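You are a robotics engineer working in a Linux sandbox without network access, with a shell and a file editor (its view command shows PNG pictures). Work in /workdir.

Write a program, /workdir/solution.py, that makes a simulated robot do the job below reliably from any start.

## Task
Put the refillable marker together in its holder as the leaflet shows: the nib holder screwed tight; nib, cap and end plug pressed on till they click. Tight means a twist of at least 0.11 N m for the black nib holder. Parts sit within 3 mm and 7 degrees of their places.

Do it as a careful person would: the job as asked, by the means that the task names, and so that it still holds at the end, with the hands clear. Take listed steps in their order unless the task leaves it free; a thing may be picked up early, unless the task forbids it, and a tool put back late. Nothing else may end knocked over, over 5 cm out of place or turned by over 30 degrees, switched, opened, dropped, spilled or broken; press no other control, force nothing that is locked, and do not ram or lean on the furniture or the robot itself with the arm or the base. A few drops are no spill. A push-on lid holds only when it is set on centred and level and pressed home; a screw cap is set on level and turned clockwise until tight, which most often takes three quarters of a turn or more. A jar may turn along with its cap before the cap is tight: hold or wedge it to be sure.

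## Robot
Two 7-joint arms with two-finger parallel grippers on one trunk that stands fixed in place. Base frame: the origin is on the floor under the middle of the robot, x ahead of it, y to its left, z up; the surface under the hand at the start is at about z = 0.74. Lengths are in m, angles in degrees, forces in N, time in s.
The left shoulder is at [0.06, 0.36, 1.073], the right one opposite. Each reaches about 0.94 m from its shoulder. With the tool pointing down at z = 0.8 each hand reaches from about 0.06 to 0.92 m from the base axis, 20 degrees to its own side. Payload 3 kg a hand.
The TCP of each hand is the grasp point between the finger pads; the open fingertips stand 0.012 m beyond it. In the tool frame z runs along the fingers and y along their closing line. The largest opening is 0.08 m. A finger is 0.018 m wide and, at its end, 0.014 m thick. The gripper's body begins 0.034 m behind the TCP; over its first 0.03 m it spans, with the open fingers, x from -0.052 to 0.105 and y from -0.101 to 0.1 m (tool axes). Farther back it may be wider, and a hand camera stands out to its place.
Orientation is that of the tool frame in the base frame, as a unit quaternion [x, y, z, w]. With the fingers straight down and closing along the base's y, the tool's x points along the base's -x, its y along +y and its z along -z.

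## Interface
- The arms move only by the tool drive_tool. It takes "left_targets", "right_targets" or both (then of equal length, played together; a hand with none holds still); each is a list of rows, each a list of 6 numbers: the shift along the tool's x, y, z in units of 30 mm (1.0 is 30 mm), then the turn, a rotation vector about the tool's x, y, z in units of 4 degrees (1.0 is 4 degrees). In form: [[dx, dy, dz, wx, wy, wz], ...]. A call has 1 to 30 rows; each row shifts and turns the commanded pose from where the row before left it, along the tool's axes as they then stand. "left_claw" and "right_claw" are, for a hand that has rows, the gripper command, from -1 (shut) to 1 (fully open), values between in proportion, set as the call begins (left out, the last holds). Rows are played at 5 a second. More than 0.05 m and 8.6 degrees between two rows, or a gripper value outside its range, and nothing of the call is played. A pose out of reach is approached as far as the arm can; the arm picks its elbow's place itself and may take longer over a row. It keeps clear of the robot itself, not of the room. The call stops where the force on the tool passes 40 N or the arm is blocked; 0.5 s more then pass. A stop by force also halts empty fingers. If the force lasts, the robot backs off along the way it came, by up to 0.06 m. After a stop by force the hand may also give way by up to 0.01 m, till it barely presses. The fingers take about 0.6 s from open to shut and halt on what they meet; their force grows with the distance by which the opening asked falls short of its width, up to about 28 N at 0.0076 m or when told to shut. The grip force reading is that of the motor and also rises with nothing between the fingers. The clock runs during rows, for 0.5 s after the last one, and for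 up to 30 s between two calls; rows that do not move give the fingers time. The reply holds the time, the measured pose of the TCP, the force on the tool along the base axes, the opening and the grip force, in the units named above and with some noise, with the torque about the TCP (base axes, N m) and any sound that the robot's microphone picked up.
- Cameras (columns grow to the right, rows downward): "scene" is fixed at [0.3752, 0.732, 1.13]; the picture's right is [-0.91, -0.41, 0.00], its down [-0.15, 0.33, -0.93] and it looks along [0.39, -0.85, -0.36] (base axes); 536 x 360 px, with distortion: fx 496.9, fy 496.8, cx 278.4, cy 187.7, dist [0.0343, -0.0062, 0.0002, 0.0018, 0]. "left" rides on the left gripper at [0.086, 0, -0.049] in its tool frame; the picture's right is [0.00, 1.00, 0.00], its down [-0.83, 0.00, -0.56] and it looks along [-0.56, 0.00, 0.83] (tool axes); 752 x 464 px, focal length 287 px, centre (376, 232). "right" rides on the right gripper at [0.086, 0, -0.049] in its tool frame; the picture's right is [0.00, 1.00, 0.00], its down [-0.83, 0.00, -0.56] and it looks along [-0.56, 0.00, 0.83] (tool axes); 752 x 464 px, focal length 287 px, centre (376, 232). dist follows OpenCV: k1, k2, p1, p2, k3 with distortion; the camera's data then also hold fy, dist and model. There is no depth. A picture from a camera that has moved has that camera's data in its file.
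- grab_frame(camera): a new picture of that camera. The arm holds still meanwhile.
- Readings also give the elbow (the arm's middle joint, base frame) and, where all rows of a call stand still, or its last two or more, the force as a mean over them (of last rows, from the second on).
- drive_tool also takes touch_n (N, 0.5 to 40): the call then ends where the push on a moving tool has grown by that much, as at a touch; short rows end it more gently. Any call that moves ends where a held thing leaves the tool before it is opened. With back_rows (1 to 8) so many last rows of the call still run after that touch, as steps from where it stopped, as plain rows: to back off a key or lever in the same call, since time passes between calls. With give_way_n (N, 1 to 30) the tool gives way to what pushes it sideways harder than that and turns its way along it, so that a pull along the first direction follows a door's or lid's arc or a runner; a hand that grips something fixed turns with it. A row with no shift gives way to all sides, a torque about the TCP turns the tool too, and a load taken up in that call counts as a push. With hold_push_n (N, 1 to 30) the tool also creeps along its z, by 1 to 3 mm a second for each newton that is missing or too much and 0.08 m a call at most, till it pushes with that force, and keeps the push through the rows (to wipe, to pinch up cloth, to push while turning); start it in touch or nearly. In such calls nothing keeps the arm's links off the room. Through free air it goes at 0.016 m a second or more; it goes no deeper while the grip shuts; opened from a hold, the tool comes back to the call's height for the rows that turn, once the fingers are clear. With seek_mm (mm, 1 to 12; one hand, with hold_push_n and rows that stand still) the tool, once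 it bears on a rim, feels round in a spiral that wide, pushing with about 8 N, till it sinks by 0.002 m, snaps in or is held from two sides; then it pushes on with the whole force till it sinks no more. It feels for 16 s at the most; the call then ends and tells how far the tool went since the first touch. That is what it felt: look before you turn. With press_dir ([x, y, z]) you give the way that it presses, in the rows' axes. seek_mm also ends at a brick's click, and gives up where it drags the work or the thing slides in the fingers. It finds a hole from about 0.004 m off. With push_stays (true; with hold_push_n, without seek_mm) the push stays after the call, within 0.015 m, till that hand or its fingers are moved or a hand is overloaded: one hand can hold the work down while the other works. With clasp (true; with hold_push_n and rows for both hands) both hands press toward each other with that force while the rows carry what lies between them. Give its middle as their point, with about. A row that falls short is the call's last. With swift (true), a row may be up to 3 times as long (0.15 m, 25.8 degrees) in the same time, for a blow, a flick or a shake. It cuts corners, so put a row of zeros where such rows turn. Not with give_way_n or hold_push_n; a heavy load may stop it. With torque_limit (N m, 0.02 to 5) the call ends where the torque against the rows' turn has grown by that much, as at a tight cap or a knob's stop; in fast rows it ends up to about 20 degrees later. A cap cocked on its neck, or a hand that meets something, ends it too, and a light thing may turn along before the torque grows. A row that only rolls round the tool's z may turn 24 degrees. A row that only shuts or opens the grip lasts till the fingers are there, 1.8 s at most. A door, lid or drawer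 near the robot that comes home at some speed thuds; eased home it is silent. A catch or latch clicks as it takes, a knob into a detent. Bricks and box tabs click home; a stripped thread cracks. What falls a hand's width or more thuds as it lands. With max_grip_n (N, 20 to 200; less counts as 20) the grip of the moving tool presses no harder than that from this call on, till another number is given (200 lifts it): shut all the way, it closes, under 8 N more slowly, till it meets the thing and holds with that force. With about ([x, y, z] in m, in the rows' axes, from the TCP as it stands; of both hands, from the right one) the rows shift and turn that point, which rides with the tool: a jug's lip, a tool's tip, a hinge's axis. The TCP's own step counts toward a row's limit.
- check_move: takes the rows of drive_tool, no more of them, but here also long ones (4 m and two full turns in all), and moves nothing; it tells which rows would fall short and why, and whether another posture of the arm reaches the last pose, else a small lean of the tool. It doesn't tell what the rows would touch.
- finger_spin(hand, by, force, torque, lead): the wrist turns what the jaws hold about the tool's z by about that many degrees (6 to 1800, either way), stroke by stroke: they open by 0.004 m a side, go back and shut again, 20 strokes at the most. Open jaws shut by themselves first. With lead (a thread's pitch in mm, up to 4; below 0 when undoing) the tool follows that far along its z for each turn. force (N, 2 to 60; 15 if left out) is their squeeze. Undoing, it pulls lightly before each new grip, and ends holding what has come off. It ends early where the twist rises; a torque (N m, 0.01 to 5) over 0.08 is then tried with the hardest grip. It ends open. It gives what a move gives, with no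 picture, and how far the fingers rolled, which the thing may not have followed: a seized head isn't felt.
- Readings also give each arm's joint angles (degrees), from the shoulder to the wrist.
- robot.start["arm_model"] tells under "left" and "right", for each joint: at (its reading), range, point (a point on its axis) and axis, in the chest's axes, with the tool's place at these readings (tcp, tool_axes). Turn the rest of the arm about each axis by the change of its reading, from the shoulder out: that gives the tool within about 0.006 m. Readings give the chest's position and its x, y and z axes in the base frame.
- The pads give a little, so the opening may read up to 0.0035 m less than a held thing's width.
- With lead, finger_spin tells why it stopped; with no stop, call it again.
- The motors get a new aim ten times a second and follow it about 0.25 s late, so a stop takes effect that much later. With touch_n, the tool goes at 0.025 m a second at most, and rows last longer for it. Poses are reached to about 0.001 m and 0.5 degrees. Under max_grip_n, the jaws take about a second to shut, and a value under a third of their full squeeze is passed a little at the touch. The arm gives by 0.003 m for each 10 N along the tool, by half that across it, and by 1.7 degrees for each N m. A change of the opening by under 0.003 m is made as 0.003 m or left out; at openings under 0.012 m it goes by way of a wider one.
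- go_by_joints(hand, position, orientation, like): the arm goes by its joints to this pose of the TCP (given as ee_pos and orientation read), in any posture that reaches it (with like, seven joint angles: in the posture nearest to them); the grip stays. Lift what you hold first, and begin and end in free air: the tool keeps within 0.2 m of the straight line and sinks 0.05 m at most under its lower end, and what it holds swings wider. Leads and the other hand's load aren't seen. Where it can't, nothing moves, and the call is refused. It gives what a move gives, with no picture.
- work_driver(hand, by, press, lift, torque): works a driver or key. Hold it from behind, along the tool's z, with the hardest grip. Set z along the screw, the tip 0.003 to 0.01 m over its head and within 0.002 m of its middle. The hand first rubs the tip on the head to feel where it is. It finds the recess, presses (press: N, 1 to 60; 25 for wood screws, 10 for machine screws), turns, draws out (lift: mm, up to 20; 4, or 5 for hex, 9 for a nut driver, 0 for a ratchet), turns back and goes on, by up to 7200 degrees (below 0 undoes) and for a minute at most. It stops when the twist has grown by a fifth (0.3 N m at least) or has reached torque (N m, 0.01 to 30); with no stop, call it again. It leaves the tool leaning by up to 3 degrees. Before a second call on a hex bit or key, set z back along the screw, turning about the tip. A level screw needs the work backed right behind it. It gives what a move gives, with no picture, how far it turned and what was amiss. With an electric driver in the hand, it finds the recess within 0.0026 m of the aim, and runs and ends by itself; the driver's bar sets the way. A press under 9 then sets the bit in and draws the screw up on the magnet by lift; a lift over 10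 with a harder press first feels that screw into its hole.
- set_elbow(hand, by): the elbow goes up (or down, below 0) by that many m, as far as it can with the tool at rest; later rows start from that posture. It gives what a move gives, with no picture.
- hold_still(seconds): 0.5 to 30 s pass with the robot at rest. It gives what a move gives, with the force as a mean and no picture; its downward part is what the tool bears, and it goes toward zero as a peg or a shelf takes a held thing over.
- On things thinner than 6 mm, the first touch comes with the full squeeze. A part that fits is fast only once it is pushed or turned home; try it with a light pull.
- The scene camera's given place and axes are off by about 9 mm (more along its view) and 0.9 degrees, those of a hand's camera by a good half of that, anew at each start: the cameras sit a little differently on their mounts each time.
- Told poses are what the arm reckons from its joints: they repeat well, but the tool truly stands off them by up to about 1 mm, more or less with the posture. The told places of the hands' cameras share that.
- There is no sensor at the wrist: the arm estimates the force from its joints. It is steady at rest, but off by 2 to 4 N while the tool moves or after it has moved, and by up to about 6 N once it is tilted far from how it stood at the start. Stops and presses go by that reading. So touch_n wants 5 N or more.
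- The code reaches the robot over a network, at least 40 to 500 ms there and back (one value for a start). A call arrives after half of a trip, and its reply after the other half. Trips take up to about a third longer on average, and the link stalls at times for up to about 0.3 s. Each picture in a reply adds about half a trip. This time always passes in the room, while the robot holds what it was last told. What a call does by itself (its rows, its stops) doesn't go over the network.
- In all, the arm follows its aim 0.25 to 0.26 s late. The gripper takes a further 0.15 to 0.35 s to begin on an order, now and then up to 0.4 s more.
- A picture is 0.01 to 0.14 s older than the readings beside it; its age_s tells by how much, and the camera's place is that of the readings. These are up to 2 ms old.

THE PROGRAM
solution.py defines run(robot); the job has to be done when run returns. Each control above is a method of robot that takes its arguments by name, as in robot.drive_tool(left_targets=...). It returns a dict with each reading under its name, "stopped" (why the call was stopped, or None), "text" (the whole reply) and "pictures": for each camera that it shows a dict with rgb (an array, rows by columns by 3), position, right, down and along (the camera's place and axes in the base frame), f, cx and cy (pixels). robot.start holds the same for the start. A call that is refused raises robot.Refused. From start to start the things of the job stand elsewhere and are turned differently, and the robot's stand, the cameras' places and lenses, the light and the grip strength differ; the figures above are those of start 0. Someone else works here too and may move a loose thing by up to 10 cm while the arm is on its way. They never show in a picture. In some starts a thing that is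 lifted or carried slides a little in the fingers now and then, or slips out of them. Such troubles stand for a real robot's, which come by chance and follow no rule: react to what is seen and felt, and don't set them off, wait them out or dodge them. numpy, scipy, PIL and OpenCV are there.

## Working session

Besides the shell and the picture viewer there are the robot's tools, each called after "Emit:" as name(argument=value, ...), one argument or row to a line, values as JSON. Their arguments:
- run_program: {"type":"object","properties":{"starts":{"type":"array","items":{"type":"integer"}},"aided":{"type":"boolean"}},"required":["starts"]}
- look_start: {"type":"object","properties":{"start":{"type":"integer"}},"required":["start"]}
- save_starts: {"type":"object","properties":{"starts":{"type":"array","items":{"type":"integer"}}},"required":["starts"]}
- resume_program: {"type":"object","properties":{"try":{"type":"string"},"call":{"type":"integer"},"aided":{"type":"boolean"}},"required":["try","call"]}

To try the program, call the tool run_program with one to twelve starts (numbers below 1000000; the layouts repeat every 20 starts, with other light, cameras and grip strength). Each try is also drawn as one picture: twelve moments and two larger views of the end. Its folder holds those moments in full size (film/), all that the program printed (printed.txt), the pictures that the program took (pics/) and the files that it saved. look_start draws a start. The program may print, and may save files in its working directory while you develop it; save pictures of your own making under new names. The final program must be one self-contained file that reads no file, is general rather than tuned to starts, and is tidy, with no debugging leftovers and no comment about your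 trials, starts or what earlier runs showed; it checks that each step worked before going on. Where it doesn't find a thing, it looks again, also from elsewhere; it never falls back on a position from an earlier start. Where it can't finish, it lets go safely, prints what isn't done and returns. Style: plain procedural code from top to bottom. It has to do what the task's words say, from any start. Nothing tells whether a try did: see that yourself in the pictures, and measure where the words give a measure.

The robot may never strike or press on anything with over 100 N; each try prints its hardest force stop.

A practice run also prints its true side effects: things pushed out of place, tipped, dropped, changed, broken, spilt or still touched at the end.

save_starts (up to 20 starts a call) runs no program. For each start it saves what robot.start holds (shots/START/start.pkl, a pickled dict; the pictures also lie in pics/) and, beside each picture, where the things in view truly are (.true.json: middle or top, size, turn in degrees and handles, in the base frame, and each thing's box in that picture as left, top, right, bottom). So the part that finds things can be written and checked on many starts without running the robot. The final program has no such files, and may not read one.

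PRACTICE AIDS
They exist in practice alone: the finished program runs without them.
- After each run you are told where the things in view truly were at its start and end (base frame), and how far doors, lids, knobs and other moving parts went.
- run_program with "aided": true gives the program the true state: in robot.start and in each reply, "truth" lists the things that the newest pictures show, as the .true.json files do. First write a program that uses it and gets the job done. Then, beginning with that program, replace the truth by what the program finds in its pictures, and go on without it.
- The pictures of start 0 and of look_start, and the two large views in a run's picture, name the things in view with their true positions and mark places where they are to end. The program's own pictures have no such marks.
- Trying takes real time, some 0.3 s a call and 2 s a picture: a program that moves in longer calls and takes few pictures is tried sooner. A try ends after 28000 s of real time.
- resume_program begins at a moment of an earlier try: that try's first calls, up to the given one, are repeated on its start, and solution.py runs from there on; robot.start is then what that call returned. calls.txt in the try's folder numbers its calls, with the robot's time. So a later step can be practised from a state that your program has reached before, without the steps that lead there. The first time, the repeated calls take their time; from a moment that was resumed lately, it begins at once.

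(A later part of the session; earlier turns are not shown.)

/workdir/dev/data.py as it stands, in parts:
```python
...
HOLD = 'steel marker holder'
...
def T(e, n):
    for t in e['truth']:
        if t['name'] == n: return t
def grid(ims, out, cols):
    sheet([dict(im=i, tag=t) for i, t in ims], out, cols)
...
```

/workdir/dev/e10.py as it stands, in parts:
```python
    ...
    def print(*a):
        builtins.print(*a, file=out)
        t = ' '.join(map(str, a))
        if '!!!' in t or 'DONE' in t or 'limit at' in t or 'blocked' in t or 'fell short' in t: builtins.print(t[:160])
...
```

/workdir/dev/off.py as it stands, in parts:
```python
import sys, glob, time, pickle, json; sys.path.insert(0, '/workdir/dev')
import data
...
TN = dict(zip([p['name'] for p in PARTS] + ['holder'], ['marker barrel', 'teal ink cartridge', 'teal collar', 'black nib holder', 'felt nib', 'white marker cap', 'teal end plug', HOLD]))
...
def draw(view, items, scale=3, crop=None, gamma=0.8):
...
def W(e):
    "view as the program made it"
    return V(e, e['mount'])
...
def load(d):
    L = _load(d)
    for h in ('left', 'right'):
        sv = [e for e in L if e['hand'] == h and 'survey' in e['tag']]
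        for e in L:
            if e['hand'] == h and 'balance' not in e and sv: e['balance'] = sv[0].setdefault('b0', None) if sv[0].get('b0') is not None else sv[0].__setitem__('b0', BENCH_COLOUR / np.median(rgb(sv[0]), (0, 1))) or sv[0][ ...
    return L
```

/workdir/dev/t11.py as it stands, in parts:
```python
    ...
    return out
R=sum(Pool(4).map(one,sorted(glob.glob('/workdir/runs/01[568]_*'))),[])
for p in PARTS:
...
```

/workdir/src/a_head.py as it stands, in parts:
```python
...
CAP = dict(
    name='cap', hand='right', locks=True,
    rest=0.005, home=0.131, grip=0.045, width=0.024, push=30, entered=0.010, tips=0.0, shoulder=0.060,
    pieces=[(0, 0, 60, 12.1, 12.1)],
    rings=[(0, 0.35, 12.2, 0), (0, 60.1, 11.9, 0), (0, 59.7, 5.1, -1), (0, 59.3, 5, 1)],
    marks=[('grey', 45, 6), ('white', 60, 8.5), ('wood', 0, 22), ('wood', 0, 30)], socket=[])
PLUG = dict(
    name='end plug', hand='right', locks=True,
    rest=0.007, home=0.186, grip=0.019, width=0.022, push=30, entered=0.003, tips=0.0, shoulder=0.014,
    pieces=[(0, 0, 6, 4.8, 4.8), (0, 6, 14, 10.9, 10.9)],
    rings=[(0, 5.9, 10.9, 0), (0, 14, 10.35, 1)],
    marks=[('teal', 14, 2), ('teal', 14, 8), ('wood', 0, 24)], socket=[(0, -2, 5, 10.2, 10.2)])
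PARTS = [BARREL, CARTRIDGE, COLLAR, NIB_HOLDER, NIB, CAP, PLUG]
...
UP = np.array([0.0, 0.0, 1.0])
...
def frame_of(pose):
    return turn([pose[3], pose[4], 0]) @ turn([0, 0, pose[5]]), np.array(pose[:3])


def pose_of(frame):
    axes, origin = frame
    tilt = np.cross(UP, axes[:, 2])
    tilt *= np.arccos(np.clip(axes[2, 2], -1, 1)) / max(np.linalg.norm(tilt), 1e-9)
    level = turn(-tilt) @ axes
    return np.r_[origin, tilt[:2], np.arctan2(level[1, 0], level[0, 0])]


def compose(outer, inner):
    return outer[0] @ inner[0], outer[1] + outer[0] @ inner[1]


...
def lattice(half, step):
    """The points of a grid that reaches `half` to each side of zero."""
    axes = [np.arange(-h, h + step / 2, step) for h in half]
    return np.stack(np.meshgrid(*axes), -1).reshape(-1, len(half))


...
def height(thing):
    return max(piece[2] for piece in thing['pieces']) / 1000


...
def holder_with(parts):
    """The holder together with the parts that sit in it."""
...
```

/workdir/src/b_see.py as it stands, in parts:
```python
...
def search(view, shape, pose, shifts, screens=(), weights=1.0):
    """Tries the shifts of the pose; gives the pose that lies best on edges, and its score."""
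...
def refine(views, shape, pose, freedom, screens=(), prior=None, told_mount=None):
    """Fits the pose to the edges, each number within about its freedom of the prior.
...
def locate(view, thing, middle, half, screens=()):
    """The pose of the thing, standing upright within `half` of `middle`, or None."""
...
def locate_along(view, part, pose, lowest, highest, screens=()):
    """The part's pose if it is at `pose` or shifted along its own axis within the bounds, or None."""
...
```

Emit:
run_program(
  starts=[320,321,322,323,324,325,326,327,328,329,330,331],
  aided=true,
)

```text
start 320: the program ran to its end; ended at 515 s after 325 calls; force stops 0; side effects: none; picture: runs/022_start320/film.png
truly, at the start (base frame, m): steel marker holder middle [0.698, 0.083, 0.764], turned -163.0 degrees; marker barrel middle [0.734, 0.301, 0.797], turned -111.0 degrees; teal ink cartridge middle [0.706, 0.231, 0.799], turned -111.0 degrees; teal collar middle [0.647, 0.294, 0.754], turned -111.0 degrees; black nib holder middle [0.729, -0.082, 0.766], turned -90.0 degrees; felt nib middle [0.649, -0.082, 0.764], turned -90.0 degrees; white marker cap middle [0.729, -0.158, 0.775], turned -90.0 degrees; teal end plug middle [0.649, -0.158, 0.754], turned -90.0 degrees; nib tray middle [0.689, -0.12, 0.75], turned -90.0 degrees; barrel tray middle [0.683, 0.28, 0.753], turned -111.0 degrees
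truly, at the end (base frame, m): steel marker holder middle [0.698, 0.083, 0.764], turned -163.0 degrees; marker barrel middle [0.698, 0.083, 0.814], turned -164.0 degrees; teal ink cartridge middle [0.698, 0.083, 0.828], turned -126.0 degrees; teal collar middle [0.698, 0.083, 0.851], turned -141.0 degrees; black nib holder middle [0.698, 0.083, 0.876], turned -72.0 degrees; felt nib middle [0.698, 0.083, 0.9], turned -55.0 degrees; white marker cap middle [0.698, 0.083, 0.901], turned -66.0 degrees; teal end plug middle [0.698, 0.083, 0.933], turned -66.0 degrees; barrel tray middle [0.683, 0.281, 0.753], turned -111.0 degrees; nib tray middle [0.689, -0.12, 0.75], turned -90.0 degrees
The marker is put together.
{}

start 321: the program ran to its end; ended at 486 s after 341 calls; force stops 0; side effects: none; picture: runs/022_start321/film.png
truly, at the start (base frame, m): steel marker holder middle [0.585, 0.016, 0.764], turned -17.0 degrees; marker barrel middle [0.67, 0.244, 0.797], turned -88.0 degrees; teal ink cartridge middle [0.673, 0.168, 0.799], turned -88.0 degrees; teal collar middle [0.594, 0.203, 0.754], turned -88.0 degrees; black nib holder middle [0.679, -0.132, 0.766], turned -90.0 degrees; felt nib middle [0.599, -0.132, 0.764], turned -90.0 degrees; white marker cap middle [0.679, -0.208, 0.775], turned -90.0 degrees; teal end plug middle [0.599, -0.208, 0.754], turned -90.0 degrees; barrel tray middle [0.632, 0.205, 0.753], turned -88.0 degrees; nib tray middle [0.639, -0.17, 0.75], turned -90.0 degrees
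truly, at the end (base frame, m): steel marker holder middle [0.585, 0.016, 0.764], turned -17.0 degrees; marker barrel middle [0.585, 0.016, 0.814], turned -77.0 degrees; teal ink cartridge middle [0.585, 0.016, 0.828], turned -112.0 degrees; teal collar middle [0.584, 0.016, 0.851], turned -114.0 degrees; black nib holder middle [0.585, 0.016, 0.876], turned -71.0 degrees; felt nib middle [0.585, 0.016, 0.9], turned -54.0 degrees; teal end plug middle [0.585, 0.016, 0.933], turned -64.0 degrees; barrel tray middle [0.632, 0.204, 0.753], turned -88.0 degrees; nib tray middle [0.639, -0.171, 0.75], turned -90.0 degrees
The marker is put together.
{}

start 322: the program ran to its end; ended at 465 s after 299 calls; force stops 0; side effects: none; picture: runs/022_start322/film.png
truly, at the start (base frame, m): steel marker holder middle [0.586, 0.071, 0.764], turned -36.0 degrees; marker barrel middle [0.681, 0.31, 0.797], turned -100.0 degrees; teal ink cartridge middle [0.667, 0.236, 0.799], turned -100.0 degrees; teal collar middle [0.598, 0.287, 0.754], turned -100.0 degrees; black nib holder middle [0.679, -0.082, 0.766], turned -90.0 degrees; felt nib middle [0.599, -0.082, 0.764], turned -90.0 degrees; white marker cap middle [0.679, -0.158, 0.775], turned -90.0 degrees; teal end plug middle [0.599, -0.158, 0.754], turned -90.0 degrees; barrel tray middle [0.635, 0.28, 0.753], turned -100.0 degrees; nib tray middle [0.639, -0.12, 0.75], turned -90.0 degrees; marker leaflet middle [0.893, 0.096, 0.873], turned -92.0 degrees
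truly, at the end (base frame, m): steel marker holder middle [0.586, 0.071, 0.764], turned -36.0 degrees; marker barrel middle [0.586, 0.071, 0.814], turned -158.0 degrees; teal ink cartridge middle [0.586, 0.071, 0.828], turned -121.0 degrees; teal collar middle [0.586, 0.071, 0.851], turned -131.0 degrees; black nib holder middle [0.586, 0.071, 0.876], turned -66.0 degrees; felt nib middle [0.586, 0.071, 0.9], turned -51.0 degrees; white marker cap middle [0.672, -0.114, 0.757], turned -172.0 degrees; teal end plug middle [0.599, -0.158, 0.754], turned -90.0 degrees; barrel tray middle [0.635, 0.28, 0.753], turned -100.0 degrees; nib tray middle [0.639, -0.12, 0.75], turned -90.0 degrees
Trying again: the cap slipped out of the fingers.
Stopped: the cap was not found. Not fitted: cap, end plug
{'choose_grip': 6, 'check_grip': 17, 'slid': {'barrel': 4}, 'lower_in': 5, 'standing_proud': 12}

start 323: the program ran to its end; ended at 465 s after 356 calls; force stops 0; side effects: none; picture: runs/022_start323/film.png
truly, at the start (base frame, m): steel marker holder middle [0.649, 0.019, 0.764], turned 89.0 degrees; marker barrel middle [0.686, 0.262, 0.797], turned -104.0 degrees; teal ink cartridge middle [0.667, 0.188, 0.799], turned -104.0 degrees; teal collar middle [0.601, 0.244, 0.754], turned -104.0 degrees; black nib holder middle [0.687, -0.164, 0.766], turned -95.0 degrees; felt nib middle [0.607, -0.156, 0.764], turned -95.0 degrees; white marker cap middle [0.68, -0.24, 0.775], turned -95.0 degrees; teal end plug middle [0.6, -0.232, 0.754], turned -95.0 degrees; barrel tray middle [0.638, 0.235, 0.753], turned -104.0 degrees; nib tray middle [0.643, -0.198, 0.75], turned -95.0 degrees; marker leaflet middle [0.868, 0.139, 0.873], turned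 -88.0 degrees
truly, at the end (base frame, m): steel marker holder middle [0.649, 0.019, 0.764], turned 89.0 degrees; marker barrel middle [0.649, 0.019, 0.814], turned -152.0 degrees; teal ink cartridge middle [0.649, 0.02, 0.828], turned -126.0 degrees; teal collar middle [0.649, 0.019, 0.851], turned -127.0 degrees; black nib holder middle [0.649, 0.019, 0.876], turned -82.0 degrees; felt nib middle [0.649, 0.019, 0.9], turned -62.0 degrees; white marker cap middle [0.649, 0.019, 0.901], turned -72.0 degrees; teal end plug middle [0.649, 0.019, 0.933], turned -72.0 degrees; barrel tray middle [0.638, 0.235, 0.753], turned -104.0 degrees; nib tray middle [0.643, -0.198, 0.75], turned -95.0 degrees
The marker is put together.
{'check_grip': 27, 'lower_in': 10}

start 324: the program ran to its end; ended at 450 s after 337 calls; force stops 0; side effects: none; picture: runs/022_start324/film.png
truly, at the start (base frame, m): steel marker holder middle [0.598, 0.079, 0.764], turned 109.0 degrees; marker barrel middle [0.666, 0.325, 0.797], turned -75.0 degrees; teal ink cartridge middle [0.685, 0.252, 0.799], turned -75.0 degrees; teal collar middle [0.6, 0.269, 0.754], turned -75.0 degrees; black nib holder middle [0.679, -0.082, 0.766], turned -90.0 degrees; felt nib middle [0.599, -0.082, 0.764], turned -90.0 degrees; white marker cap middle [0.679, -0.158, 0.775], turned -90.0 degrees; teal end plug middle [0.599, -0.158, 0.754], turned -90.0 degrees; barrel tray middle [0.637, 0.278, 0.753], turned -75.0 degrees; nib tray middle [0.639, -0.12, 0.75], turned -90.0 degrees
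truly, at the end (base frame, m): steel marker holder middle [0.598, 0.079, 0.764], turned 109.0 degrees; marker barrel middle [0.598, 0.079, 0.814], turned -72.0 degrees; teal ink cartridge middle [0.598, 0.079, 0.828], turned -104.0 degrees; teal collar middle [0.598, 0.079, 0.851], turned -107.0 degrees; black nib holder middle [0.598, 0.079, 0.876], turned -66.0 degrees; felt nib middle [0.598, 0.079, 0.9], turned -50.0 degrees; white marker cap middle [0.598, 0.079, 0.901], turned -61.0 degrees; teal end plug middle [0.598, 0.079, 0.933], turned -61.0 degrees; barrel tray middle [0.636, 0.278, 0.753], turned -75.0 degrees; nib tray middle [0.639, -0.12, 0.75], turned -90.0 degrees
The marker is put together.
{}

start 325: the program ran to its end; ended at 521 s after 344 calls; force stops 0; side effects: none; picture: runs/022_start325/film.png
truly, at the start (base frame, m): steel marker holder middle [0.782, -0.037, 0.764], turned -101.0 degrees; marker barrel middle [0.763, 0.224, 0.797], turned -69.0 degrees; teal ink cartridge middle [0.79, 0.153, 0.799], turned -69.0 degrees; teal collar middle [0.704, 0.161, 0.754], turned -69.0 degrees; black nib holder middle [0.779, -0.182, 0.766], turned -90.0 degrees; felt nib middle [0.699, -0.182, 0.764], turned -90.0 degrees; white marker cap middle [0.779, -0.258, 0.775], turned -90.0 degrees; teal end plug middle [0.699, -0.258, 0.754], turned -90.0 degrees; nib tray middle [0.739, -0.22, 0.75], turned -90.0 degrees; barrel tray middle [0.739, 0.175, 0.753], turned -69.0 degrees
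truly, at the end (base frame, m): steel marker holder middle [0.782, -0.037, 0.764], turned -101.0 degrees; marker barrel middle [0.782, -0.037, 0.814], turned -102.0 degrees; teal ink cartridge middle [0.783, -0.036, 0.828], turned -90.0 degrees; teal collar middle [0.782, -0.037, 0.851], turned -91.0 degrees; black nib holder middle [0.782, -0.037, 0.876], turned -81.0 degrees; felt nib middle [0.782, -0.037, 0.9], turned -65.0 degrees; white marker cap middle [0.782, -0.037, 0.901], turned -66.0 degrees; teal end plug middle [0.782, -0.037, 0.933], turned -66.0 degrees; nib tray middle [0.739, -0.219, 0.75], turned -90.0 degrees; barrel tray middle [0.739, 0.175, 0.753], turned -69.0 degrees
The marker is put together.
{}

start 326: the program ran to its end; ended at 474 s after 325 calls; force stops 0; side effects: none; picture: runs/022_start326/film.png
truly, at the start (base frame, m): steel marker holder middle [0.649, 0.071, 0.764], turned 63.0 degrees; marker barrel middle [0.677, 0.32, 0.797], turned -89.0 degrees; teal ink cartridge middle [0.678, 0.244, 0.799], turned -89.0 degrees; teal collar middle [0.599, 0.281, 0.754], turned -89.0 degrees; black nib holder middle [0.679, -0.082, 0.766], turned -90.0 degrees; felt nib middle [0.599, -0.082, 0.764], turned -90.0 degrees; white marker cap middle [0.679, -0.158, 0.775], turned -90.0 degrees; teal end plug middle [0.599, -0.158, 0.754], turned -90.0 degrees; barrel tray middle [0.637, 0.281, 0.753], turned -89.0 degrees; nib tray middle [0.639, -0.12, 0.75], turned -90.0 degrees; marker leaflet middle [0.905, 0.069, 0.873], turned -84.0 degrees
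truly, at the end (base frame, m): steel marker holder middle [0.649, 0.071, 0.764], turned 63.0 degrees; marker barrel middle [0.649, 0.071, 0.814], turned -58.0 degrees; teal ink cartridge middle [0.648, 0.07, 0.828], turned -106.0 degrees; teal collar middle [0.648, 0.071, 0.851], turned -112.0 degrees; black nib holder middle [0.649, 0.071, 0.876], turned -66.0 degrees; felt nib middle [0.649, 0.071, 0.9], turned -53.0 degrees; white marker cap middle [0.649, 0.071, 0.901], turned -64.0 degrees; teal end plug middle [0.649, 0.071, 0.933], turned -64.0 degrees; barrel tray middle [0.637, 0.281, 0.753], turned -89.0 degrees; nib tray middle [0.639, -0.12, 0.75], turned -90.0 degrees
The marker is put together.
{}

start 327: the program ran to its end; ended at 490 s after 346 calls; force stops 0; side effects: none; picture: runs/022_start327/film.png
truly, at the start (base frame, m): steel marker holder middle [0.694, -0.003, 0.764], turned -67.0 degrees; marker barrel middle [0.679, 0.248, 0.797], turned -90.0 degrees; teal ink cartridge middle [0.679, 0.172, 0.799], turned -90.0 degrees; teal collar middle [0.601, 0.21, 0.754], turned -90.0 degrees; black nib holder middle [0.679, -0.132, 0.766], turned -90.0 degrees; felt nib middle [0.599, -0.132, 0.764], turned -90.0 degrees; white marker cap middle [0.679, -0.208, 0.775], turned -90.0 degrees; teal end plug middle [0.599, -0.208, 0.754], turned -90.0 degrees; barrel tray middle [0.639, 0.21, 0.753], turned -90.0 degrees; nib tray middle [0.639, -0.17, 0.75], turned -90.0 degrees
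truly, at the end (base frame, m): steel marker holder middle [0.694, -0.003, 0.764], turned -67.0 degrees; marker barrel middle [0.694, -0.003, 0.814], turned -67.0 degrees; teal ink cartridge middle [0.694, -0.003, 0.828], turned -109.0 degrees; teal collar middle [0.694, -0.003, 0.851], turned -112.0 degrees; black nib holder middle [0.694, -0.003, 0.876], turned -80.0 degrees; felt nib middle [0.694, -0.003, 0.9], turned -60.0 degrees; white marker cap middle [0.694, -0.003, 0.901], turned -71.0 degrees; teal end plug middle [0.694, -0.003, 0.933], turned -71.0 degrees; barrel tray middle [0.639, 0.211, 0.753], turned -90.0 degrees; nib tray middle [0.639, -0.17, 0.75], turned -90.0 degrees
The marker is put together.
{'check_grip': 23, 'slid': {'barrel': 29, 'cap': 26}, 'lower_in': 8}

start 328: the program ran to its end; ended at 513 s after 400 calls; force stops 0; side effects: none; picture: runs/022_start328/film.png
truly, at the start (base frame, m): steel marker holder middle [0.794, 0.029, 0.764], turned 73.0 degrees; marker barrel middle [0.77, 0.265, 0.797], turned -88.0 degrees; teal ink cartridge middle [0.773, 0.189, 0.799], turned -88.0 degrees; teal collar middle [0.693, 0.223, 0.754], turned -87.0 degrees; black nib holder middle [0.779, -0.132, 0.766], turned -90.0 degrees; felt nib middle [0.699, -0.132, 0.764], turned -90.0 degrees; white marker cap middle [0.779, -0.208, 0.775], turned -90.0 degrees; teal end plug middle [0.699, -0.208, 0.754], turned -90.0 degrees; nib tray middle [0.739, -0.17, 0.75], turned -90.0 degrees; barrel tray middle [0.731, 0.225, 0.753], turned -88.0 degrees
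truly, at the end (base frame, m): steel marker holder middle [0.794, 0.029, 0.764], turned 73.0 degrees; marker barrel middle [0.794, 0.029, 0.814], turned -107.0 degrees; teal ink cartridge middle [0.794, 0.03, 0.828], turned -102.0 degrees; teal collar middle [0.794, 0.03, 0.851], turned -104.0 degrees; black nib holder middle [0.794, 0.029, 0.876], turned -58.0 degrees; felt nib middle [0.794, 0.029, 0.9], turned -72.0 degrees; white marker cap middle [0.794, 0.029, 0.901], turned -72.0 degrees; teal end plug middle [0.794, 0.029, 0.933], turned -72.0 degrees; barrel tray middle [0.731, 0.226, 0.753], turned -88.0 degrees; nib tray middle [0.739, -0.17, 0.75], turned -90.0 degrees
The marker is put together.
{}

start 329: the program ran to its end; ended at 534 s after 352 calls; force stops 0; side effects: none; picture: runs/022_start329/film.png
truly, at the start (base frame, m): steel marker holder middle [0.603, -0.026, 0.764], turned -26.0 degrees; marker barrel middle [0.671, 0.194, 0.797], turned -81.0 degrees; teal ink cartridge middle [0.683, 0.119, 0.799], turned -81.0 degrees; teal collar middle [0.6, 0.144, 0.754], turned -81.0 degrees; black nib holder middle [0.679, -0.182, 0.766], turned -90.0 degrees; felt nib middle [0.599, -0.182, 0.764], turned -90.0 degrees; white marker cap middle [0.679, -0.258, 0.775], turned -90.0 degrees; teal end plug middle [0.599, -0.258, 0.754], turned -90.0 degrees; barrel tray middle [0.638, 0.15, 0.753], turned -81.0 degrees; nib tray middle [0.639, -0.22, 0.75], turned -90.0 degrees; marker leaflet middle [0.876, -0.019, 0.873], turned -97.0 degrees
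truly, at the end (base frame, m): steel marker holder middle [0.603, -0.026, 0.764], turned -26.0 degrees; marker barrel middle [0.603, -0.026, 0.814], turned -88.0 degrees; teal ink cartridge middle [0.603, -0.026, 0.828], turned -118.0 degrees; teal collar middle [0.603, -0.026, 0.851], turned -111.0 degrees; black nib holder middle [0.603, -0.026, 0.876], turned -76.0 degrees; felt nib middle [0.603, -0.026, 0.9], turned -58.0 degrees; white marker cap middle [0.603, -0.026, 0.901], turned -58.0 degrees; teal end plug middle [0.603, -0.026, 0.933], turned -69.0 degrees; nib tray middle [0.639, -0.22, 0.75], turned -90.0 degrees; barrel tray middle [0.638, 0.151, 0.753], turned -81.0 degrees
The marker is put together.
{}

start 330: the program ran to its end; ended at 543 s after 337 calls; force stops 0; side effects: none; picture: runs/022_start330/film.png
truly, at the start (base frame, m): steel marker holder middle [0.697, 0.062, 0.764], turned 14.0 degrees; marker barrel middle [0.675, 0.323, 0.797], turned -95.0 degrees; teal ink cartridge middle [0.667, 0.248, 0.799], turned -95.0 degrees; teal collar middle [0.593, 0.293, 0.754], turned -95.0 degrees; black nib holder middle [0.678, -0.084, 0.766], turned -94.0 degrees; felt nib middle [0.598, -0.078, 0.764], turned -94.0 degrees; white marker cap middle [0.673, -0.159, 0.775], turned -94.0 degrees; teal end plug middle [0.593, -0.154, 0.754], turned -94.0 degrees; barrel tray middle [0.631, 0.289, 0.753], turned -95.0 degrees; nib tray middle [0.635, -0.119, 0.75], turned -94.0 degrees; marker leaflet middle [0.885, 0.113, 0.873], turned -86.0 degrees
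truly, at the end (base frame, m): steel marker holder middle [0.697, 0.062, 0.764], turned 14.0 degrees; marker barrel middle [0.697, 0.062, 0.814], turned -167.0 degrees; teal ink cartridge middle [0.697, 0.062, 0.828], turned -110.0 degrees; teal collar middle [0.697, 0.062, 0.851], turned -124.0 degrees; black nib holder middle [0.697, 0.062, 0.876], turned -77.0 degrees; felt nib middle [0.697, 0.062, 0.9], turned -60.0 degrees; white marker cap middle [0.697, 0.062, 0.901], turned -67.0 degrees; teal end plug middle [0.697, 0.062, 0.933], turned -71.0 degrees; barrel tray middle [0.631, 0.29, 0.753], turned -96.0 degrees; nib tray middle [0.635, -0.119, 0.75], turned -94.0 degrees
The marker is put together.
{}

start 331: the program ran to its end; ended at 461 s after 344 calls; force stops 0; side effects: none; picture: runs/022_start331/film.png
truly, at the start (base frame, m): steel marker holder middle [0.644, -0.04, 0.764], turned 53.0 degrees; marker barrel middle [0.727, 0.195, 0.797], turned -86.0 degrees; teal ink cartridge middle [0.733, 0.119, 0.799], turned -86.0 degrees; teal collar middle [0.652, 0.152, 0.754], turned -86.0 degrees; black nib holder middle [0.729, -0.182, 0.766], turned -90.0 degrees; felt nib middle [0.649, -0.182, 0.764], turned -90.0 degrees; white marker cap middle [0.729, -0.258, 0.775], turned -90.0 degrees; teal end plug middle [0.649, -0.258, 0.754], turned -90.0 degrees; nib tray middle [0.689, -0.22, 0.75], turned -90.0 degrees; barrel tray middle [0.69, 0.154, 0.753], turned -86.0 degrees
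truly, at the end (base frame, m): steel marker holder middle [0.644, -0.04, 0.764], turned 53.0 degrees; marker barrel middle [0.644, -0.04, 0.814], turned -68.0 degrees; teal ink cartridge middle [0.645, -0.04, 0.828], turned -112.0 degrees; teal collar middle [0.645, -0.04, 0.851], turned -116.0 degrees; black nib holder middle [0.644, -0.04, 0.876], turned -76.0 degrees; felt nib middle [0.644, -0.04, 0.9], turned -60.0 degrees; white marker cap middle [0.644, -0.04, 0.901], turned -61.0 degrees; teal end plug middle [0.644, -0.04, 0.933], turned -61.0 degrees; nib tray middle [0.689, -0.22, 0.75], turned -90.0 degrees; barrel tray middle [0.691, 0.154, 0.753], turned -86.0 degrees
The marker is put together.
{}
```

```bash
cd /workdir && cat > dev/cut.py <<'E'
import sys,re
d,a,b=sys.argv[1],sys.argv[2],int(sys.argv[3]); w=int(sys.argv[4]) if len(sys.argv)>4 else 150
L=open(f'/workdir/runs/{d}/full.txt').read().split('\n'); i=[k for k,l in enumerate(L) if a in l][0]
for l in L[i:i+b]:
    l=l.strip()
    if l.startswith('>') and not any(x in l for x in ('lower_in','line_up','pick_up','fit_part','press','leave')): continue
    print(re.sub(r' Mz \S+','',l).replace('stopped in row','row').replace(' (right hand)','').replace(' (left hand)','').replace(',','')[:w])
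E
python3 dev/cut.py 022_start322 "pick_up r cap" 40 190 | tail -16; grep -n "lower_in" runs/022_start32[37]/full.txt | cut -c10-80 | grep -B1 False
```

```text
288 t449 r [677.9 -158.5 931.4] [-0.1 0.0 10.0] F [0.3 -0.1 -0.5] op 0.0 23.5 STOP row 4: the held thing left the tool   {cap 672 -114 744 t90}
> pick_up r cap ..
289 t451 r [678.0 -158.5 931.5] [-0.1 0.0 10.0] F [0.0 0.5 -0.2] op 0.0519 0.0
290 t452 r [677.3 -158.6 957.3] [-0.1 0.0 10.0] F [-1.2 -0.8 0.2] op 0.0519 0.0
291 t453 r [599.8 -120.3 1030.3] [-0.2 -0.1 0.1] F [-0.5 -0.4 1.0] op 0.0519 0.0
292 picture
< spot None [(0.27 0.81) (0.25 0.81)]
293 t456 r [620.3 -259.6 1029.3] [0.6 0.0 -9.8] F [-1.9 0.0 1.2] op 0.0519 0.0
294 picture
< spot None [(0.24 0.84) (0.24 0.82)]
295 t459 r [601.3 -0.5 1029.0] [-0.2 0.5 29.8] F [-1.5 0.0 0.5] op 0.0519 0.0
296 picture
< spot None [(0.23 0.84) (0.22 0.85)]
297 t462 r [479.3 -139.2 1029.4] [0.5 -0.3 -0.1] F [-0.7 0.4 -0.1] op 0.0519 0.0
298 picture
< spot None [(0.25 0.93) (0.26 0.88)]
start323/full.txt:650:  > lower_in r end plug ..
start323/full.txt:655:  < lower_in False 
start323/full.txt:673:  > lower_in r end plug ..
start323/full.txt:679:  < lower_in False 
start323/full.txt:696:  > lower_in r end plug ..
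start323/full.txt:701:  < lower_in False 
--
start327/full.txt:651:  > lower_in r end plug ..
start327/full.txt:657:  < lower_in False 
```

```bash
cd /workdir && python3 dev/cut.py 022_start322 "pick_up r cap" 27 170 | tail -8; python3 dev/cut.py 022_start323 "fit_part r end plug" 120 175 | sed -n '14,100p' | cut -c1-165 | sed 's/{barrel.*//; s/{cartridge.*//; s/{collar.*//'
```

```text
< locate_along [677.6 -156.9 786.1] [0.5 -0.3 10.0] [(0.76 0) (0.79 -0.3) (0.79 -0.3)]
> line_up r .. [0.0 0.0]
288 t449 r [677.9 -158.5 931.4] [-0.1 0.0 10.0] F [0.3 -0.1 -0.5] op 0.0 23.5 STOP row 4: the held thing left the tool   {cap 672 -114 744 t90}
> pick_up r cap ..
289 t451 r [678.0 -158.5 931.5] [-0.1 0.0 10.0] F [0.0 0.5 -0.2] op 0.0519 0.0
290 t452 r [677.3 -158.6 957.3] [-0.1 0.0 10.0] F [-1.2 -0.8 0.2] op 0.0519 0.0
291 t453 r [599.8 -120.3 1030.3] [-0.2 -0.1 0.1] F [-0.5 -0.4 1.0] op 0.0519 0.0
292 picture
314 picture
< locate_along [599.3 -232.6 787.9] [0.0 0.0 10.1] [(0.76 0) (0.82 -0.4) (0.82 -0.4)]
> line_up r .. [0.0 0.0]
315 t420 r [598.4 -232.7 975.4] [0.0 0.5 9.8] F [-0.8 -0.7 -0.8] op 0.0209 28.9    {plug 599 -233 955 t0}
316 t422 r [651.6 20.1 978.6] [0.0 -0.3 32.6] F [-1.2 -0.2 -0.4] op 0.0209 29.4    {plug 652 20 958 t1}
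317 t423 r [650.0 19.6 976.5] [0.0 -0.3 32.6] F [-0.7 -0.2 -0.4] op 0.0209 29.4    {plug 651 19 956 t1}
318 picture
< locate_along [651.1 19.4 957.3] [0.3 -0.3 32.8] [(0.79 0) (0.81 -0.0) (0.81 -0.1)]
< spot [651.2 20.5 741.1] [0.0 0.0 88.7] [(0.8 0.77) (0.8 0.77)]
319 t425 r [650.9 20.7 959.0] [-0.3 -0.2 33.1] F [-1.1 -0.3 -0.1] op 0.0209 28.8    {plug 652 20 939 t0}
320 picture
< locate_along [651.9 20.6 939.5] [0.0 -0.0 33.3] [(0.75 0) (0.81 -0.1) (0.78 -0.1)]
< spot [651.0 20.5 741.1] [0.0 0.0 88.7] [(0.8 0.77) (0.8 0.77)]
> lower_in r end plug ..
321 t428 r [651.4 20.6 951.2] [-0.3 -0.2 33.1] F [-1.2 -0.6 3.0] op 0.0209 28.7    {nib 649 19 882 t0} {plug 652 20 931 t1}
> press r [650.9 20.7 946.4] 7
322 t428 r [651.9 21.4 951.2] [-0.4 -0.4 33.1] F [-1.1 -0.7 7.9] op 0.0209 29.1    
323 t429 r [649.4 20.7 954.3] [-0.1 0.1 33.1] F [-1.4 -0.2 -0.9] op 0.0209 28.9    
< lower_in False
> line_up r .. [0.0 0.0]
324 t430 r [651.0 19.5 975.6] [-0.1 0.1 32.6] F [-1.8 0.1 -0.2] op 0.0209 29.3    {plug 652 19 955 t0}
325 picture
< locate_along [651.9 19.3 956.4] [0.0 -0.0 32.9] [(0.82 0) (0.8 0.1) (0.8 0.1)]
< spot [651.0 20.3 741.1] [0.0 0.0 88.7] [(0.8 0.8) (0.79 0.8)]
326 t432 r [651.1 20.5 960.3] [-0.1 0.1 32.6] F [-0.8 0.9 -0.2] op 0.0209 29.2    {plug 652 20 940 t0}
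327 picture
< locate_along [652.3 20.3 940.8] [0.0 -0.0 32.9] [(0.84 0) (0.84 -0.0) (0.84 -0.1)]
< spot [651.1 20.3 741.1] [0.0 0.0 88.7] [(0.82 0.78) (0.81 0.78)]
328 t434 r [651.0 20.3 958.8] [0.3 -0.1 33.1] F [-1.1 0.9 -0.3] op 0.0209 28.8    {plug 652 20 938 t1}
> lower_in r end plug ..
329 t435 r [651.2 20.5 951.2] [0.3 -0.2 33.1] F [-1.1 0.5 2.4] op 0.0209 29.1    {nib 649 19 882 t0} {plug 652 20 931 t1}
> press r [651.0 20.3 946.4] 7
330 t436 r [650.9 20.7 951.2] [0.2 -0.4 33.1] F [-0.6 0.0 6.0] op 0.0209 28.9
331 t437 r [651.3 20.2 951.1] [0.2 -0.6 33.1] F [-0.7 0.2 10.5] op 0.0209 28.9
332 t438 r [650.6 19.7 951.7] [0.5 0.6 33.1] F [-0.8 0.1 -1.3] op 0.0209 28.9    {nib 649 19 883 t0} {plug 651 20 931 t1}
< lower_in False
> line_up r .. [1.5 0.0]
333 t439 r [651.9 20.0 976.8] [-0.1 -0.3 32.5] F [-1.0 0.0 -0.4] op 0.0209 29.3    {plug 653 20 956 t1}
334 picture
< locate_along [652.9 19.8 957.3] [0.0 -0.0 32.8] [(0.75 0) (0.75 -0.0) (0.71 -0.1)]
< spot [651.1 20.5 741.1] [0.0 0.0 88.7] [(0.79 0.79) (0.77 0.79)]
335 t441 r [652.4 20.5 959.7] [-0.3 0.3 32.5] F [-1.3 -0.9 -1.0] op 0.0209 29.3    {plug 653 20 940 t0}
336 picture
< locate_along [653.3 20.4 940.7] [0.0 -0.0 32.9] [(0.82 0) (0.8 0.1) (0.8 0.1)]
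< spot [651.1 20.5 741.1] [0.0 0.0 88.7] [(0.78 0.77) (0.78 0.77)]
> lower_in r end plug ..
337 t443 r [652.8 20.6 951.1] [-0.3 0.3 32.6] F [-1.2 -2.2 3.4] op 0.0209 29.4    {nib 649 19 882 t0} {plug 653 20 931 t0}
> press r [652.4 20.5 946.4] 7
338 t444 r [652.9 21.1 951.1] [-0.3 0.1 32.6] F [-0.8 -2.5 7.9] op 0.0209 28.6    {NH 649 20 855 t0} {nib 649 20 882 t0} {cap 649 20 871 t0} {plug 654 21 931 t1}
339 t445 r [651.8 20.1 955.6] [-0.3 0.3 32.6] F [-0.7 -2.5 -1.6] op 0.0209 28.7    {NH 649 19 855 t0} {nib 649 19 883 t0} {cap 649 19 871 t0} {plug 652 20 935 t0}
< lower_in False
> line_up r .. [-1.5 0.0]
340 t446 r [649.1 20.1 975.1] [0.1 0.1 32.6] F [-0.7 -0.4 -1.5] op 0.0209 28.8    {plug 650 20 955 t1}
341 picture
< locate_along [649.8 19.8 956.2] [0.0 -0.0 32.8] [(0.84 0) (0.86 0.0) (0.84 -0.0)]
< spot [651.2 20.4 741.1] [0.0 0.0 88.7] [(0.76 0.79) (0.76 0.79)]
342 t448 r [649.0 20.3 959.8] [0.1 0.1 33.1] F [-0.5 0.8 1.0] op 0.0209 28.9    {plug 650 20 939 t1}
343 picture
< locate_along [649.9 20.2 940.5] [0.4 -0.6 33.3] [(0.84 0) (0.84 0.0) (0.84 0.0)]
< spot [651.0 20.4 741.1] [0.0 0.0 88.7] [(0.79 0.78) (0.79 0.78)]
> lower_in r end plug ..
344 t450 r [649.3 20.5 949.3] [0.1 0.1 33.0] F [-0.4 0.0 1.3] op 0.0209 29.0    
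> press r [649.0 20.3 946.3] 7
345 t451 r [648.9 20.2 947.6] [0.1 0.1 33.0] F [-0.8 0.0 1.7] op 0.0209 28.7    {nib 650 20 882 t0} {plug 650 20 927 t1}
346 t452 r [649.1 20.3 947.5] [0.3 0.0 33.0] F [-0.9 -0.1 4.2] op 0.0209 29.1    
347 t453 r [649.4 20.6 947.4] [0.2 -0.1 33.0] F [-1.2 -0.3 7.7] op 0.0209 29.4    
> press r [649.0 20.3 946.3] 30
348 t454 r [649.1 20.2 947.2] [0.2 -0.2 33.0] F [-1.2 -0.1 10.7] op 0.0209 28.7    
349 t454 r [649.7 20.8 946.9] [0.2 -0.3 33.1] F [-1.4 -0.5 13.8] op 0.0209 28.9    
350 t455 r [649.5 20.6 946.0] [0.2 -0.3 33.0] F [-1.5 -0.9 14.7] op 0.0209 29.6  snap  {plug 650 20 926 t0}
< lower_in True
> leave_in_marker r end plug ..
351 t456 r [648.8 19.8 946.2] [0.1 -0.1 33.0] F [-0.7 -0.8 5.9] op 0.0209 29.0    
352 t457 r [648.8 19.6 943.4] [0.1 -0.1 33.0] F [-1.0 -0.2 0.4] op 0.0519 0.1    {nib 649 19 883 t0} {plug 649 19 926 t0}
```

```bash
cd /workdir && cat > dev/t12.py <<'E'
import sys; sys.path.insert(0,'/workdir/dev')
from off import *
from multiprocessing import Pool
def one(d):
    L=load(d); out=[]
    for e in L:
        if 'line_up' not in e['tag'] or e.get('held') is None: continue
        k=[p['name'] for p in PARTS].index(e['part']); part=PARTS[k]; done=PARTS[:k]
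        if k<1 or 'holder' not in e['seen']: continue
        v=W(e); marker=holder_with(done)
        pose=locate_along(v,part,pose_of(compose(v.tool,e['held'])),-height(part)/2,0.008)
        if pose is None: continue
        gap=pose[2]-e['level']-height(marker)
        scr=[(part['pieces'],frame_of(pose))]
        h=locate(v,marker,e['seen']['holder'][:3],(0.01,0.01),scr)
        top=max(done,key=lambda p:p['home']+height(p))
        tt,tp=T(e,TN[top['name']]),T(e,TN[part['name']])
        if h is None or tt is None or tp is None: continue
        # truth of the top's end, from the line through the holder socket and its centre
        th=T(e,HOLD); c=np.array(tt['centre']); true=c[:2]-np.array(tp['centre'][:2])
        R=v.tool[0][:2,:2]
        ests=[h[:2]]; fits=[]
        rest=[(holder_with([p for p in done if p is not top])['pieces'],frame_of(h))]
        home=np.r_[h[:3]+top['home']*UP,h[3:]]
        for fz in (0,0.0007,0.002):
            s=search(v,top,home,lattice((0.003,0.003,0),0.0005),scr+rest)[0]
            p,_,f=refine([v],top,s,[0.002,0.002,fz,0,0,0.02],scr+rest,prior=home); ests.append(p[:2]); fits.append(f)
        mid=(pose[:3]+frame_of(pose)[0][:,2]*height(part)/2)[:2]
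        out.append((part['name'],gap>0.016,d[-3:],np.array([1000*((x-mid)-true)@R for x in ests]),fits[0]))
    return out
R=sum(Pool(4).map(one,sorted(glob.glob('/workdir/runs/01[568]_*')+glob.glob('/workdir/runs/022_*'))),[])
pickle.dump(R,open('/tmp/r12.pkl','wb'))
for p in PARTS[1:]:
  for far in (True,False):
    A=np.array([r[3] for r in R if r[0]==p['name'] and r[1]==far]); F=[r[4] for r in R if r[0]==p['name'] and r[1]==far]
    if len(A): print('%-10s'%p['name'],'far ' if far else 'near',len(A),'mean x',A[:,:,0].mean(0),'sd x',A[:,:,0].std(0),'sd y',A[:,:,1].std(0),'max',np.linalg.norm(A,axis=2).max(0),'fit',round(min(F),2))
E
python3 dev/t12.py
```

```text
cartridge  far  33 mean x [-0.2   0.28  0.26  0.17] sd x [0.64 0.62 0.62 0.62] sd y [0.48 0.43 0.43 0.43] max [1.39 1.45 1.44 1.4 ] fit 0.7
cartridge  near 33 mean x [-0.27  0.22  0.2   0.08] sd x [0.52 0.48 0.48 0.49] sd y [0.45 0.38 0.38 0.37] max [1.41 1.25 1.21 1.11] fit 0.72
collar     far  33 mean x [0.34 0.62 0.54 0.27] sd x [0.68 0.64 0.65 0.74] sd y [0.48 0.37 0.37 0.37] max [1.63 2.13 2.12 2.13] fit 0.55
collar     near 33 mean x [0.31 0.54 0.49 0.35] sd x [0.62 0.63 0.59 0.59] sd y [0.46 0.49 0.49 0.49] max [1.64 2.08 1.57 1.64] fit 0.63
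nib holder far  34 mean x [0.22 0.89 0.82 0.5 ] sd x [0.5  0.43 0.42 0.42] sd y [0.66 0.55 0.55 0.54] max [2.19 1.95 1.85 1.53] fit 0.58
nib holder near 33 mean x [0.26 0.89 0.84 0.59] sd x [0.61 0.46 0.45 0.47] sd y [0.65 0.56 0.56 0.56] max [1.82 1.86 1.79 1.57] fit 0.61
nib        far  33 mean x [-0.1   0.08 -0.07 -0.41] sd x [0.58 0.54 0.53 0.6 ] sd y [0.53 0.43 0.43 0.43] max [1.45 1.3  1.2  1.57] fit 0.52
nib        near 33 mean x [-0.07  0.06 -0.12 -0.46] sd x [0.56 0.58 0.53 0.53] sd y [0.52 0.46 0.47 0.47] max [1.51 1.61 1.74 1.84] fit 0.5
cap        far  32 mean x [0.06 0.68 0.69 0.73] sd x [0.68 0.57 0.56 0.55] sd y [0.66 0.48 0.48 0.5 ] max [2.05 2.07 2.06 1.89] fit 0.51
cap        near 32 mean x [0.05 0.79 0.77 0.69] sd x [0.69 0.64 0.62 0.61] sd y [0.53 0.41 0.42 0.41] max [2.44 2.02 1.99 1.86] fit 0.51
end plug   far  37 mean x [-1.13 -0.63 -0.67 -0.66] sd x [0.89 0.81 0.74 0.73] sd y [0.39 0.35 0.34 0.36] max [2.84 2.83 2.36 2.3 ] fit 0.41
end plug   near 36 mean x [-1.2  -0.73 -0.85 -0.85] sd x [0.77 0.93 0.83 0.74] sd y [0.52 0.49 0.49 0.47] max [2.49 3.18 2.75 2.37] fit 0.39
```

```bash
cd /workdir && cat > dev/t13.py <<'E'
import sys; sys.path.insert(0,'/workdir/dev')
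from off import *
from multiprocessing import Pool
def one(d):
    L=load(d); out=[]
    for e in L:
        if 'line_up' not in e['tag'] or e.get('held') is None or 'holder' not in e['seen']: continue
        k=[p['name'] for p in PARTS].index(e['part']); part=PARTS[k]; done=PARTS[:k]
        v=W(e); marker=holder_with(done)
        pose=locate_along(v,part,pose_of(compose(v.tool,e['held'])),-height(part)/2,0.008)
        tp,th=T(e,TN[part['name']]),T(e,HOLD)
        if pose is None or tp is None or th is None: continue
        h=locate(v,marker,e['seen']['holder'][:3],(0.01,0.01),[(part['pieces'],frame_of(pose))])
        if h is None: continue
        yaw=np.arctan2(*v.tool[0][1::-1,1])-np.pi/2; R=np.array([[np.cos(yaw),-np.sin(yaw)],[np.sin(yaw),np.cos(yaw)]])
        mid=(pose[:3]+frame_of(pose)[0][:,2]*height(part)/2)
        top=max(done,key=lambda p:p['home']+height(p)) if done else None; tt=top and T(e,TN[top['name']])
        out.append((part['name'],d[-3:],1000*np.r_[(mid[:2]-tp['centre'][:2])@R,mid[2]-tp['centre'][2],(h[:2]-th['centre'][:2])@R,h[2]-0.74,(v.tool[1][:2]-tp['centre'][:2])@R,(np.subtract(tt['centre'],th['centre'])[:2]@R if tt else [0,0])],np.degrees(np.arccos(-v.tool[0][2,2]))))
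    return out
R=sum(Pool(4).map(one,sorted(glob.glob('/workdir/runs/01[568]_*')+glob.glob('/workdir/runs/022_*'))),[])
print('forward, left: held xyz | holder xyz | tcp-part | top-holder')
for p in PARTS:
    A=np.array([r[2] for r in R if r[0]==p['name'] and r[3]<3])
    print('%-10s'%p['name'],len(A),A.mean(0),A.std(0))
for d in sorted({r[1] for r in R}):
    A=np.array([r[2] for r in R if r[0]=='end plug' and r[1]==d])
    if len(A) and abs(A.mean(0)[3]-A.mean(0)[0])>1.3: print(d,A.mean(0))
E
python3 dev/t13.py
```

```text
forward, left: held xyz | holder xyz | tcp-part | top-holder
barrel     32 [ 0.13 -0.1   0.22  0.22  0.1  -0.07 -0.39 -0.1   0.    0.  ] [0.44 0.6  0.69 0.5  0.73 0.56 0.69 0.57 0.   0.  ]
cartridge  33 [-0.22 -0.18 -0.06 -0.08 -0.12 -0.13 -0.45 -0.14  0.02 -0.06] [0.74 0.6  0.71 0.74 0.71 0.54 0.75 0.71 0.09 0.22]
collar     31 [ 0.4  -0.12 -0.18 -0.03 -0.14 -0.07  0.33 -0.06  0.02  0.02] [0.62 0.64 0.62 0.52 0.7  0.52 0.83 0.6  0.34 0.55]
nib holder 36 [ 0.23  0.03  0.36  0.01 -0.12  0.35  0.05  0.07  0.06  0.  ] [0.61 0.57 0.6  0.67 0.81 0.49 0.8  0.55 0.55 0.4 ]
nib        30 [-0.02  0.02  0.72  0.08 -0.04  0.42 -0.08  0.06 -0.02 -0.03] [0.79 0.57 0.64 0.87 0.76 0.47 0.84 0.56 0.1  0.15]
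cap        32 [ 0.13  0.13  0.35 -0.01 -0.13  0.36  0.09  0.11 -0.04 -0.05] [0.57 0.56 0.52 0.76 0.86 0.45 0.66 0.61 0.14 0.2 ]
end plug   38 [-0.89  0.08  0.36  0.26 -0.13  0.47 -1.04  0.06  0.01 -0.07] [0.65 0.63 0.64 1.09 0.7  0.46 0.72 0.61 0.05 0.31]
201 [-1.23 -0.02  0.79  0.28 -0.42  0.48 -1.78 -0.04  0.    0.  ]
207 [-1.3   0.9   0.6   0.47  1.15  0.7  -1.31  0.87  0.    0.  ]
210 [-2.25  0.6   2.06 -0.38  0.25  1.31 -2.45  0.34  0.    0.  ]
214 [-0.88 -0.27 -0.23  0.43 -0.57 -0.41 -0.64 -0.32  0.    0.  ]
217 [-2.26 -0.25 -0.17 -0.14  0.12 -0.24 -2.11 -0.28  0.    0.  ]
219 [-1.27 -0.35 -0.24  0.18 -0.57  0.03 -1.68 -0.12  0.    0.  ]
228 [-1.28 -0.42 -0.1   0.09 -0.3  -0.4  -1.27 -0.44  0.    0.  ]
323 [ 0.1   0.18  0.84  2.53  0.06  1.06 -0.22  0.26  0.    0.  ]
325 [-2.29  0.81  1.18 -0.08  0.24  0.71 -2.47  1.15  0.    0.  ]
327 [-1.48  0.2  -0.31  0.57 -0.29  0.11 -1.49 -0.28  0.    0.  ]
328 [-1.43  0.1   0.18  0.5   0.55  0.19 -1.3   0.07  0.46  0.89]
331 [-1.3  -0.67  0.09  0.64 -1.33  0.05 -1.16 -0.53  0.    0.  ]/workdir/dev/t13.py:18: RuntimeWarning: invalid value encountered in arccos
  out.append((part['name'],d[-3:],1000*np.r_[(mid[:2]-tp['centre'][:2])@R,mid[2]-tp['centre'][2],(h[:2]-th['centre'][:2])@R,h[2]-0.74,(v.tool[1][:2]-tp['centre'][:2])@R,(np.subtract(tt['centre'],th['centre'])[:2]@R if tt else [0,0])],np.degrees(np.arccos(-v.tool[0][2,2]))))
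/workdir/dev/t13.py:18: RuntimeWarning: invalid value encountered in arccos
  out.append((part['name'],d[-3:],1000*np.r_[(mid[:2]-tp['centre'][:2])@R,mid[2]-tp['centre'][2],(h[:2]-th['centre'][:2])@R,h[2]-0.74,(v.tool[1][:2]-tp['centre'][:2])@R,(np.subtract(tt['centre'],th['centre'])[:2]@R if tt else [0,0])],np.degrees(np.arccos(-v.tool[0][2,2]))))
/workdir/dev/t13.py:18: RuntimeWarning: invalid value encountered in arccos
  out.append((part['name'],d[-3:],1000*np.r_[(mid[:2]-tp['centre'][:2])@R,mid[2]-tp['centre'][2],(h[:2]-th['centre'][:2])@R,h[2]-0.74,(v.tool[1][:2]-tp['centre'][:2])@R,(np.subtract(tt['centre'],th['centre'])[:2]@R if tt else [0,0])],np.degrees(np.arccos(-v.tool[0][2,2]))))
/workdir/dev/t13.py:18: RuntimeWarning: invalid value encountered in arccos
  out.append((part['name'],d[-3:],1000*np.r_[(mid[:2]-tp['centre'][:2])@R,mid[2]-tp['centre'][2],(h[:2]-th['centre'][:2])@R,h[2]-0.74,(v.tool[1][:2]-tp['centre'][:2])@R,(np.subtract(tt['centre'],th['centre'])[:2]@R if tt else [0,0])],np.degrees(np.arccos(-v.tool[0][2,2]))))
```

```bash
cd /workdir && cat > dev/t14.py <<'E'
import sys; sys.path.insert(0,'/workdir/dev')
from off import *
ims=[]
for d in ('016_start210','022_start327','022_start323','016_start219'):
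    L=load('/workdir/runs/'+d)
    e=[e for e in L if 'line_up' in e['tag'] and e['part']=='end plug'][1]; v=W(e)
    pose=locate_along(v,PLUG,pose_of(compose(v.tool,e['held'])),-0.007,0.008)
    ims.append((draw(v,[(PLUG,pose),(CAP,np.r_[e['seen']['holder'][:3]+CAP['home']*UP,0,0,0],[(PLUG['pieces'],frame_of(pose))])],scale=4,crop=(440,1000))[440:],d))
grid(ims,'/workdir/dev/o.png',4)
E
python3 dev/t14.py
```

```text
(no output)
```

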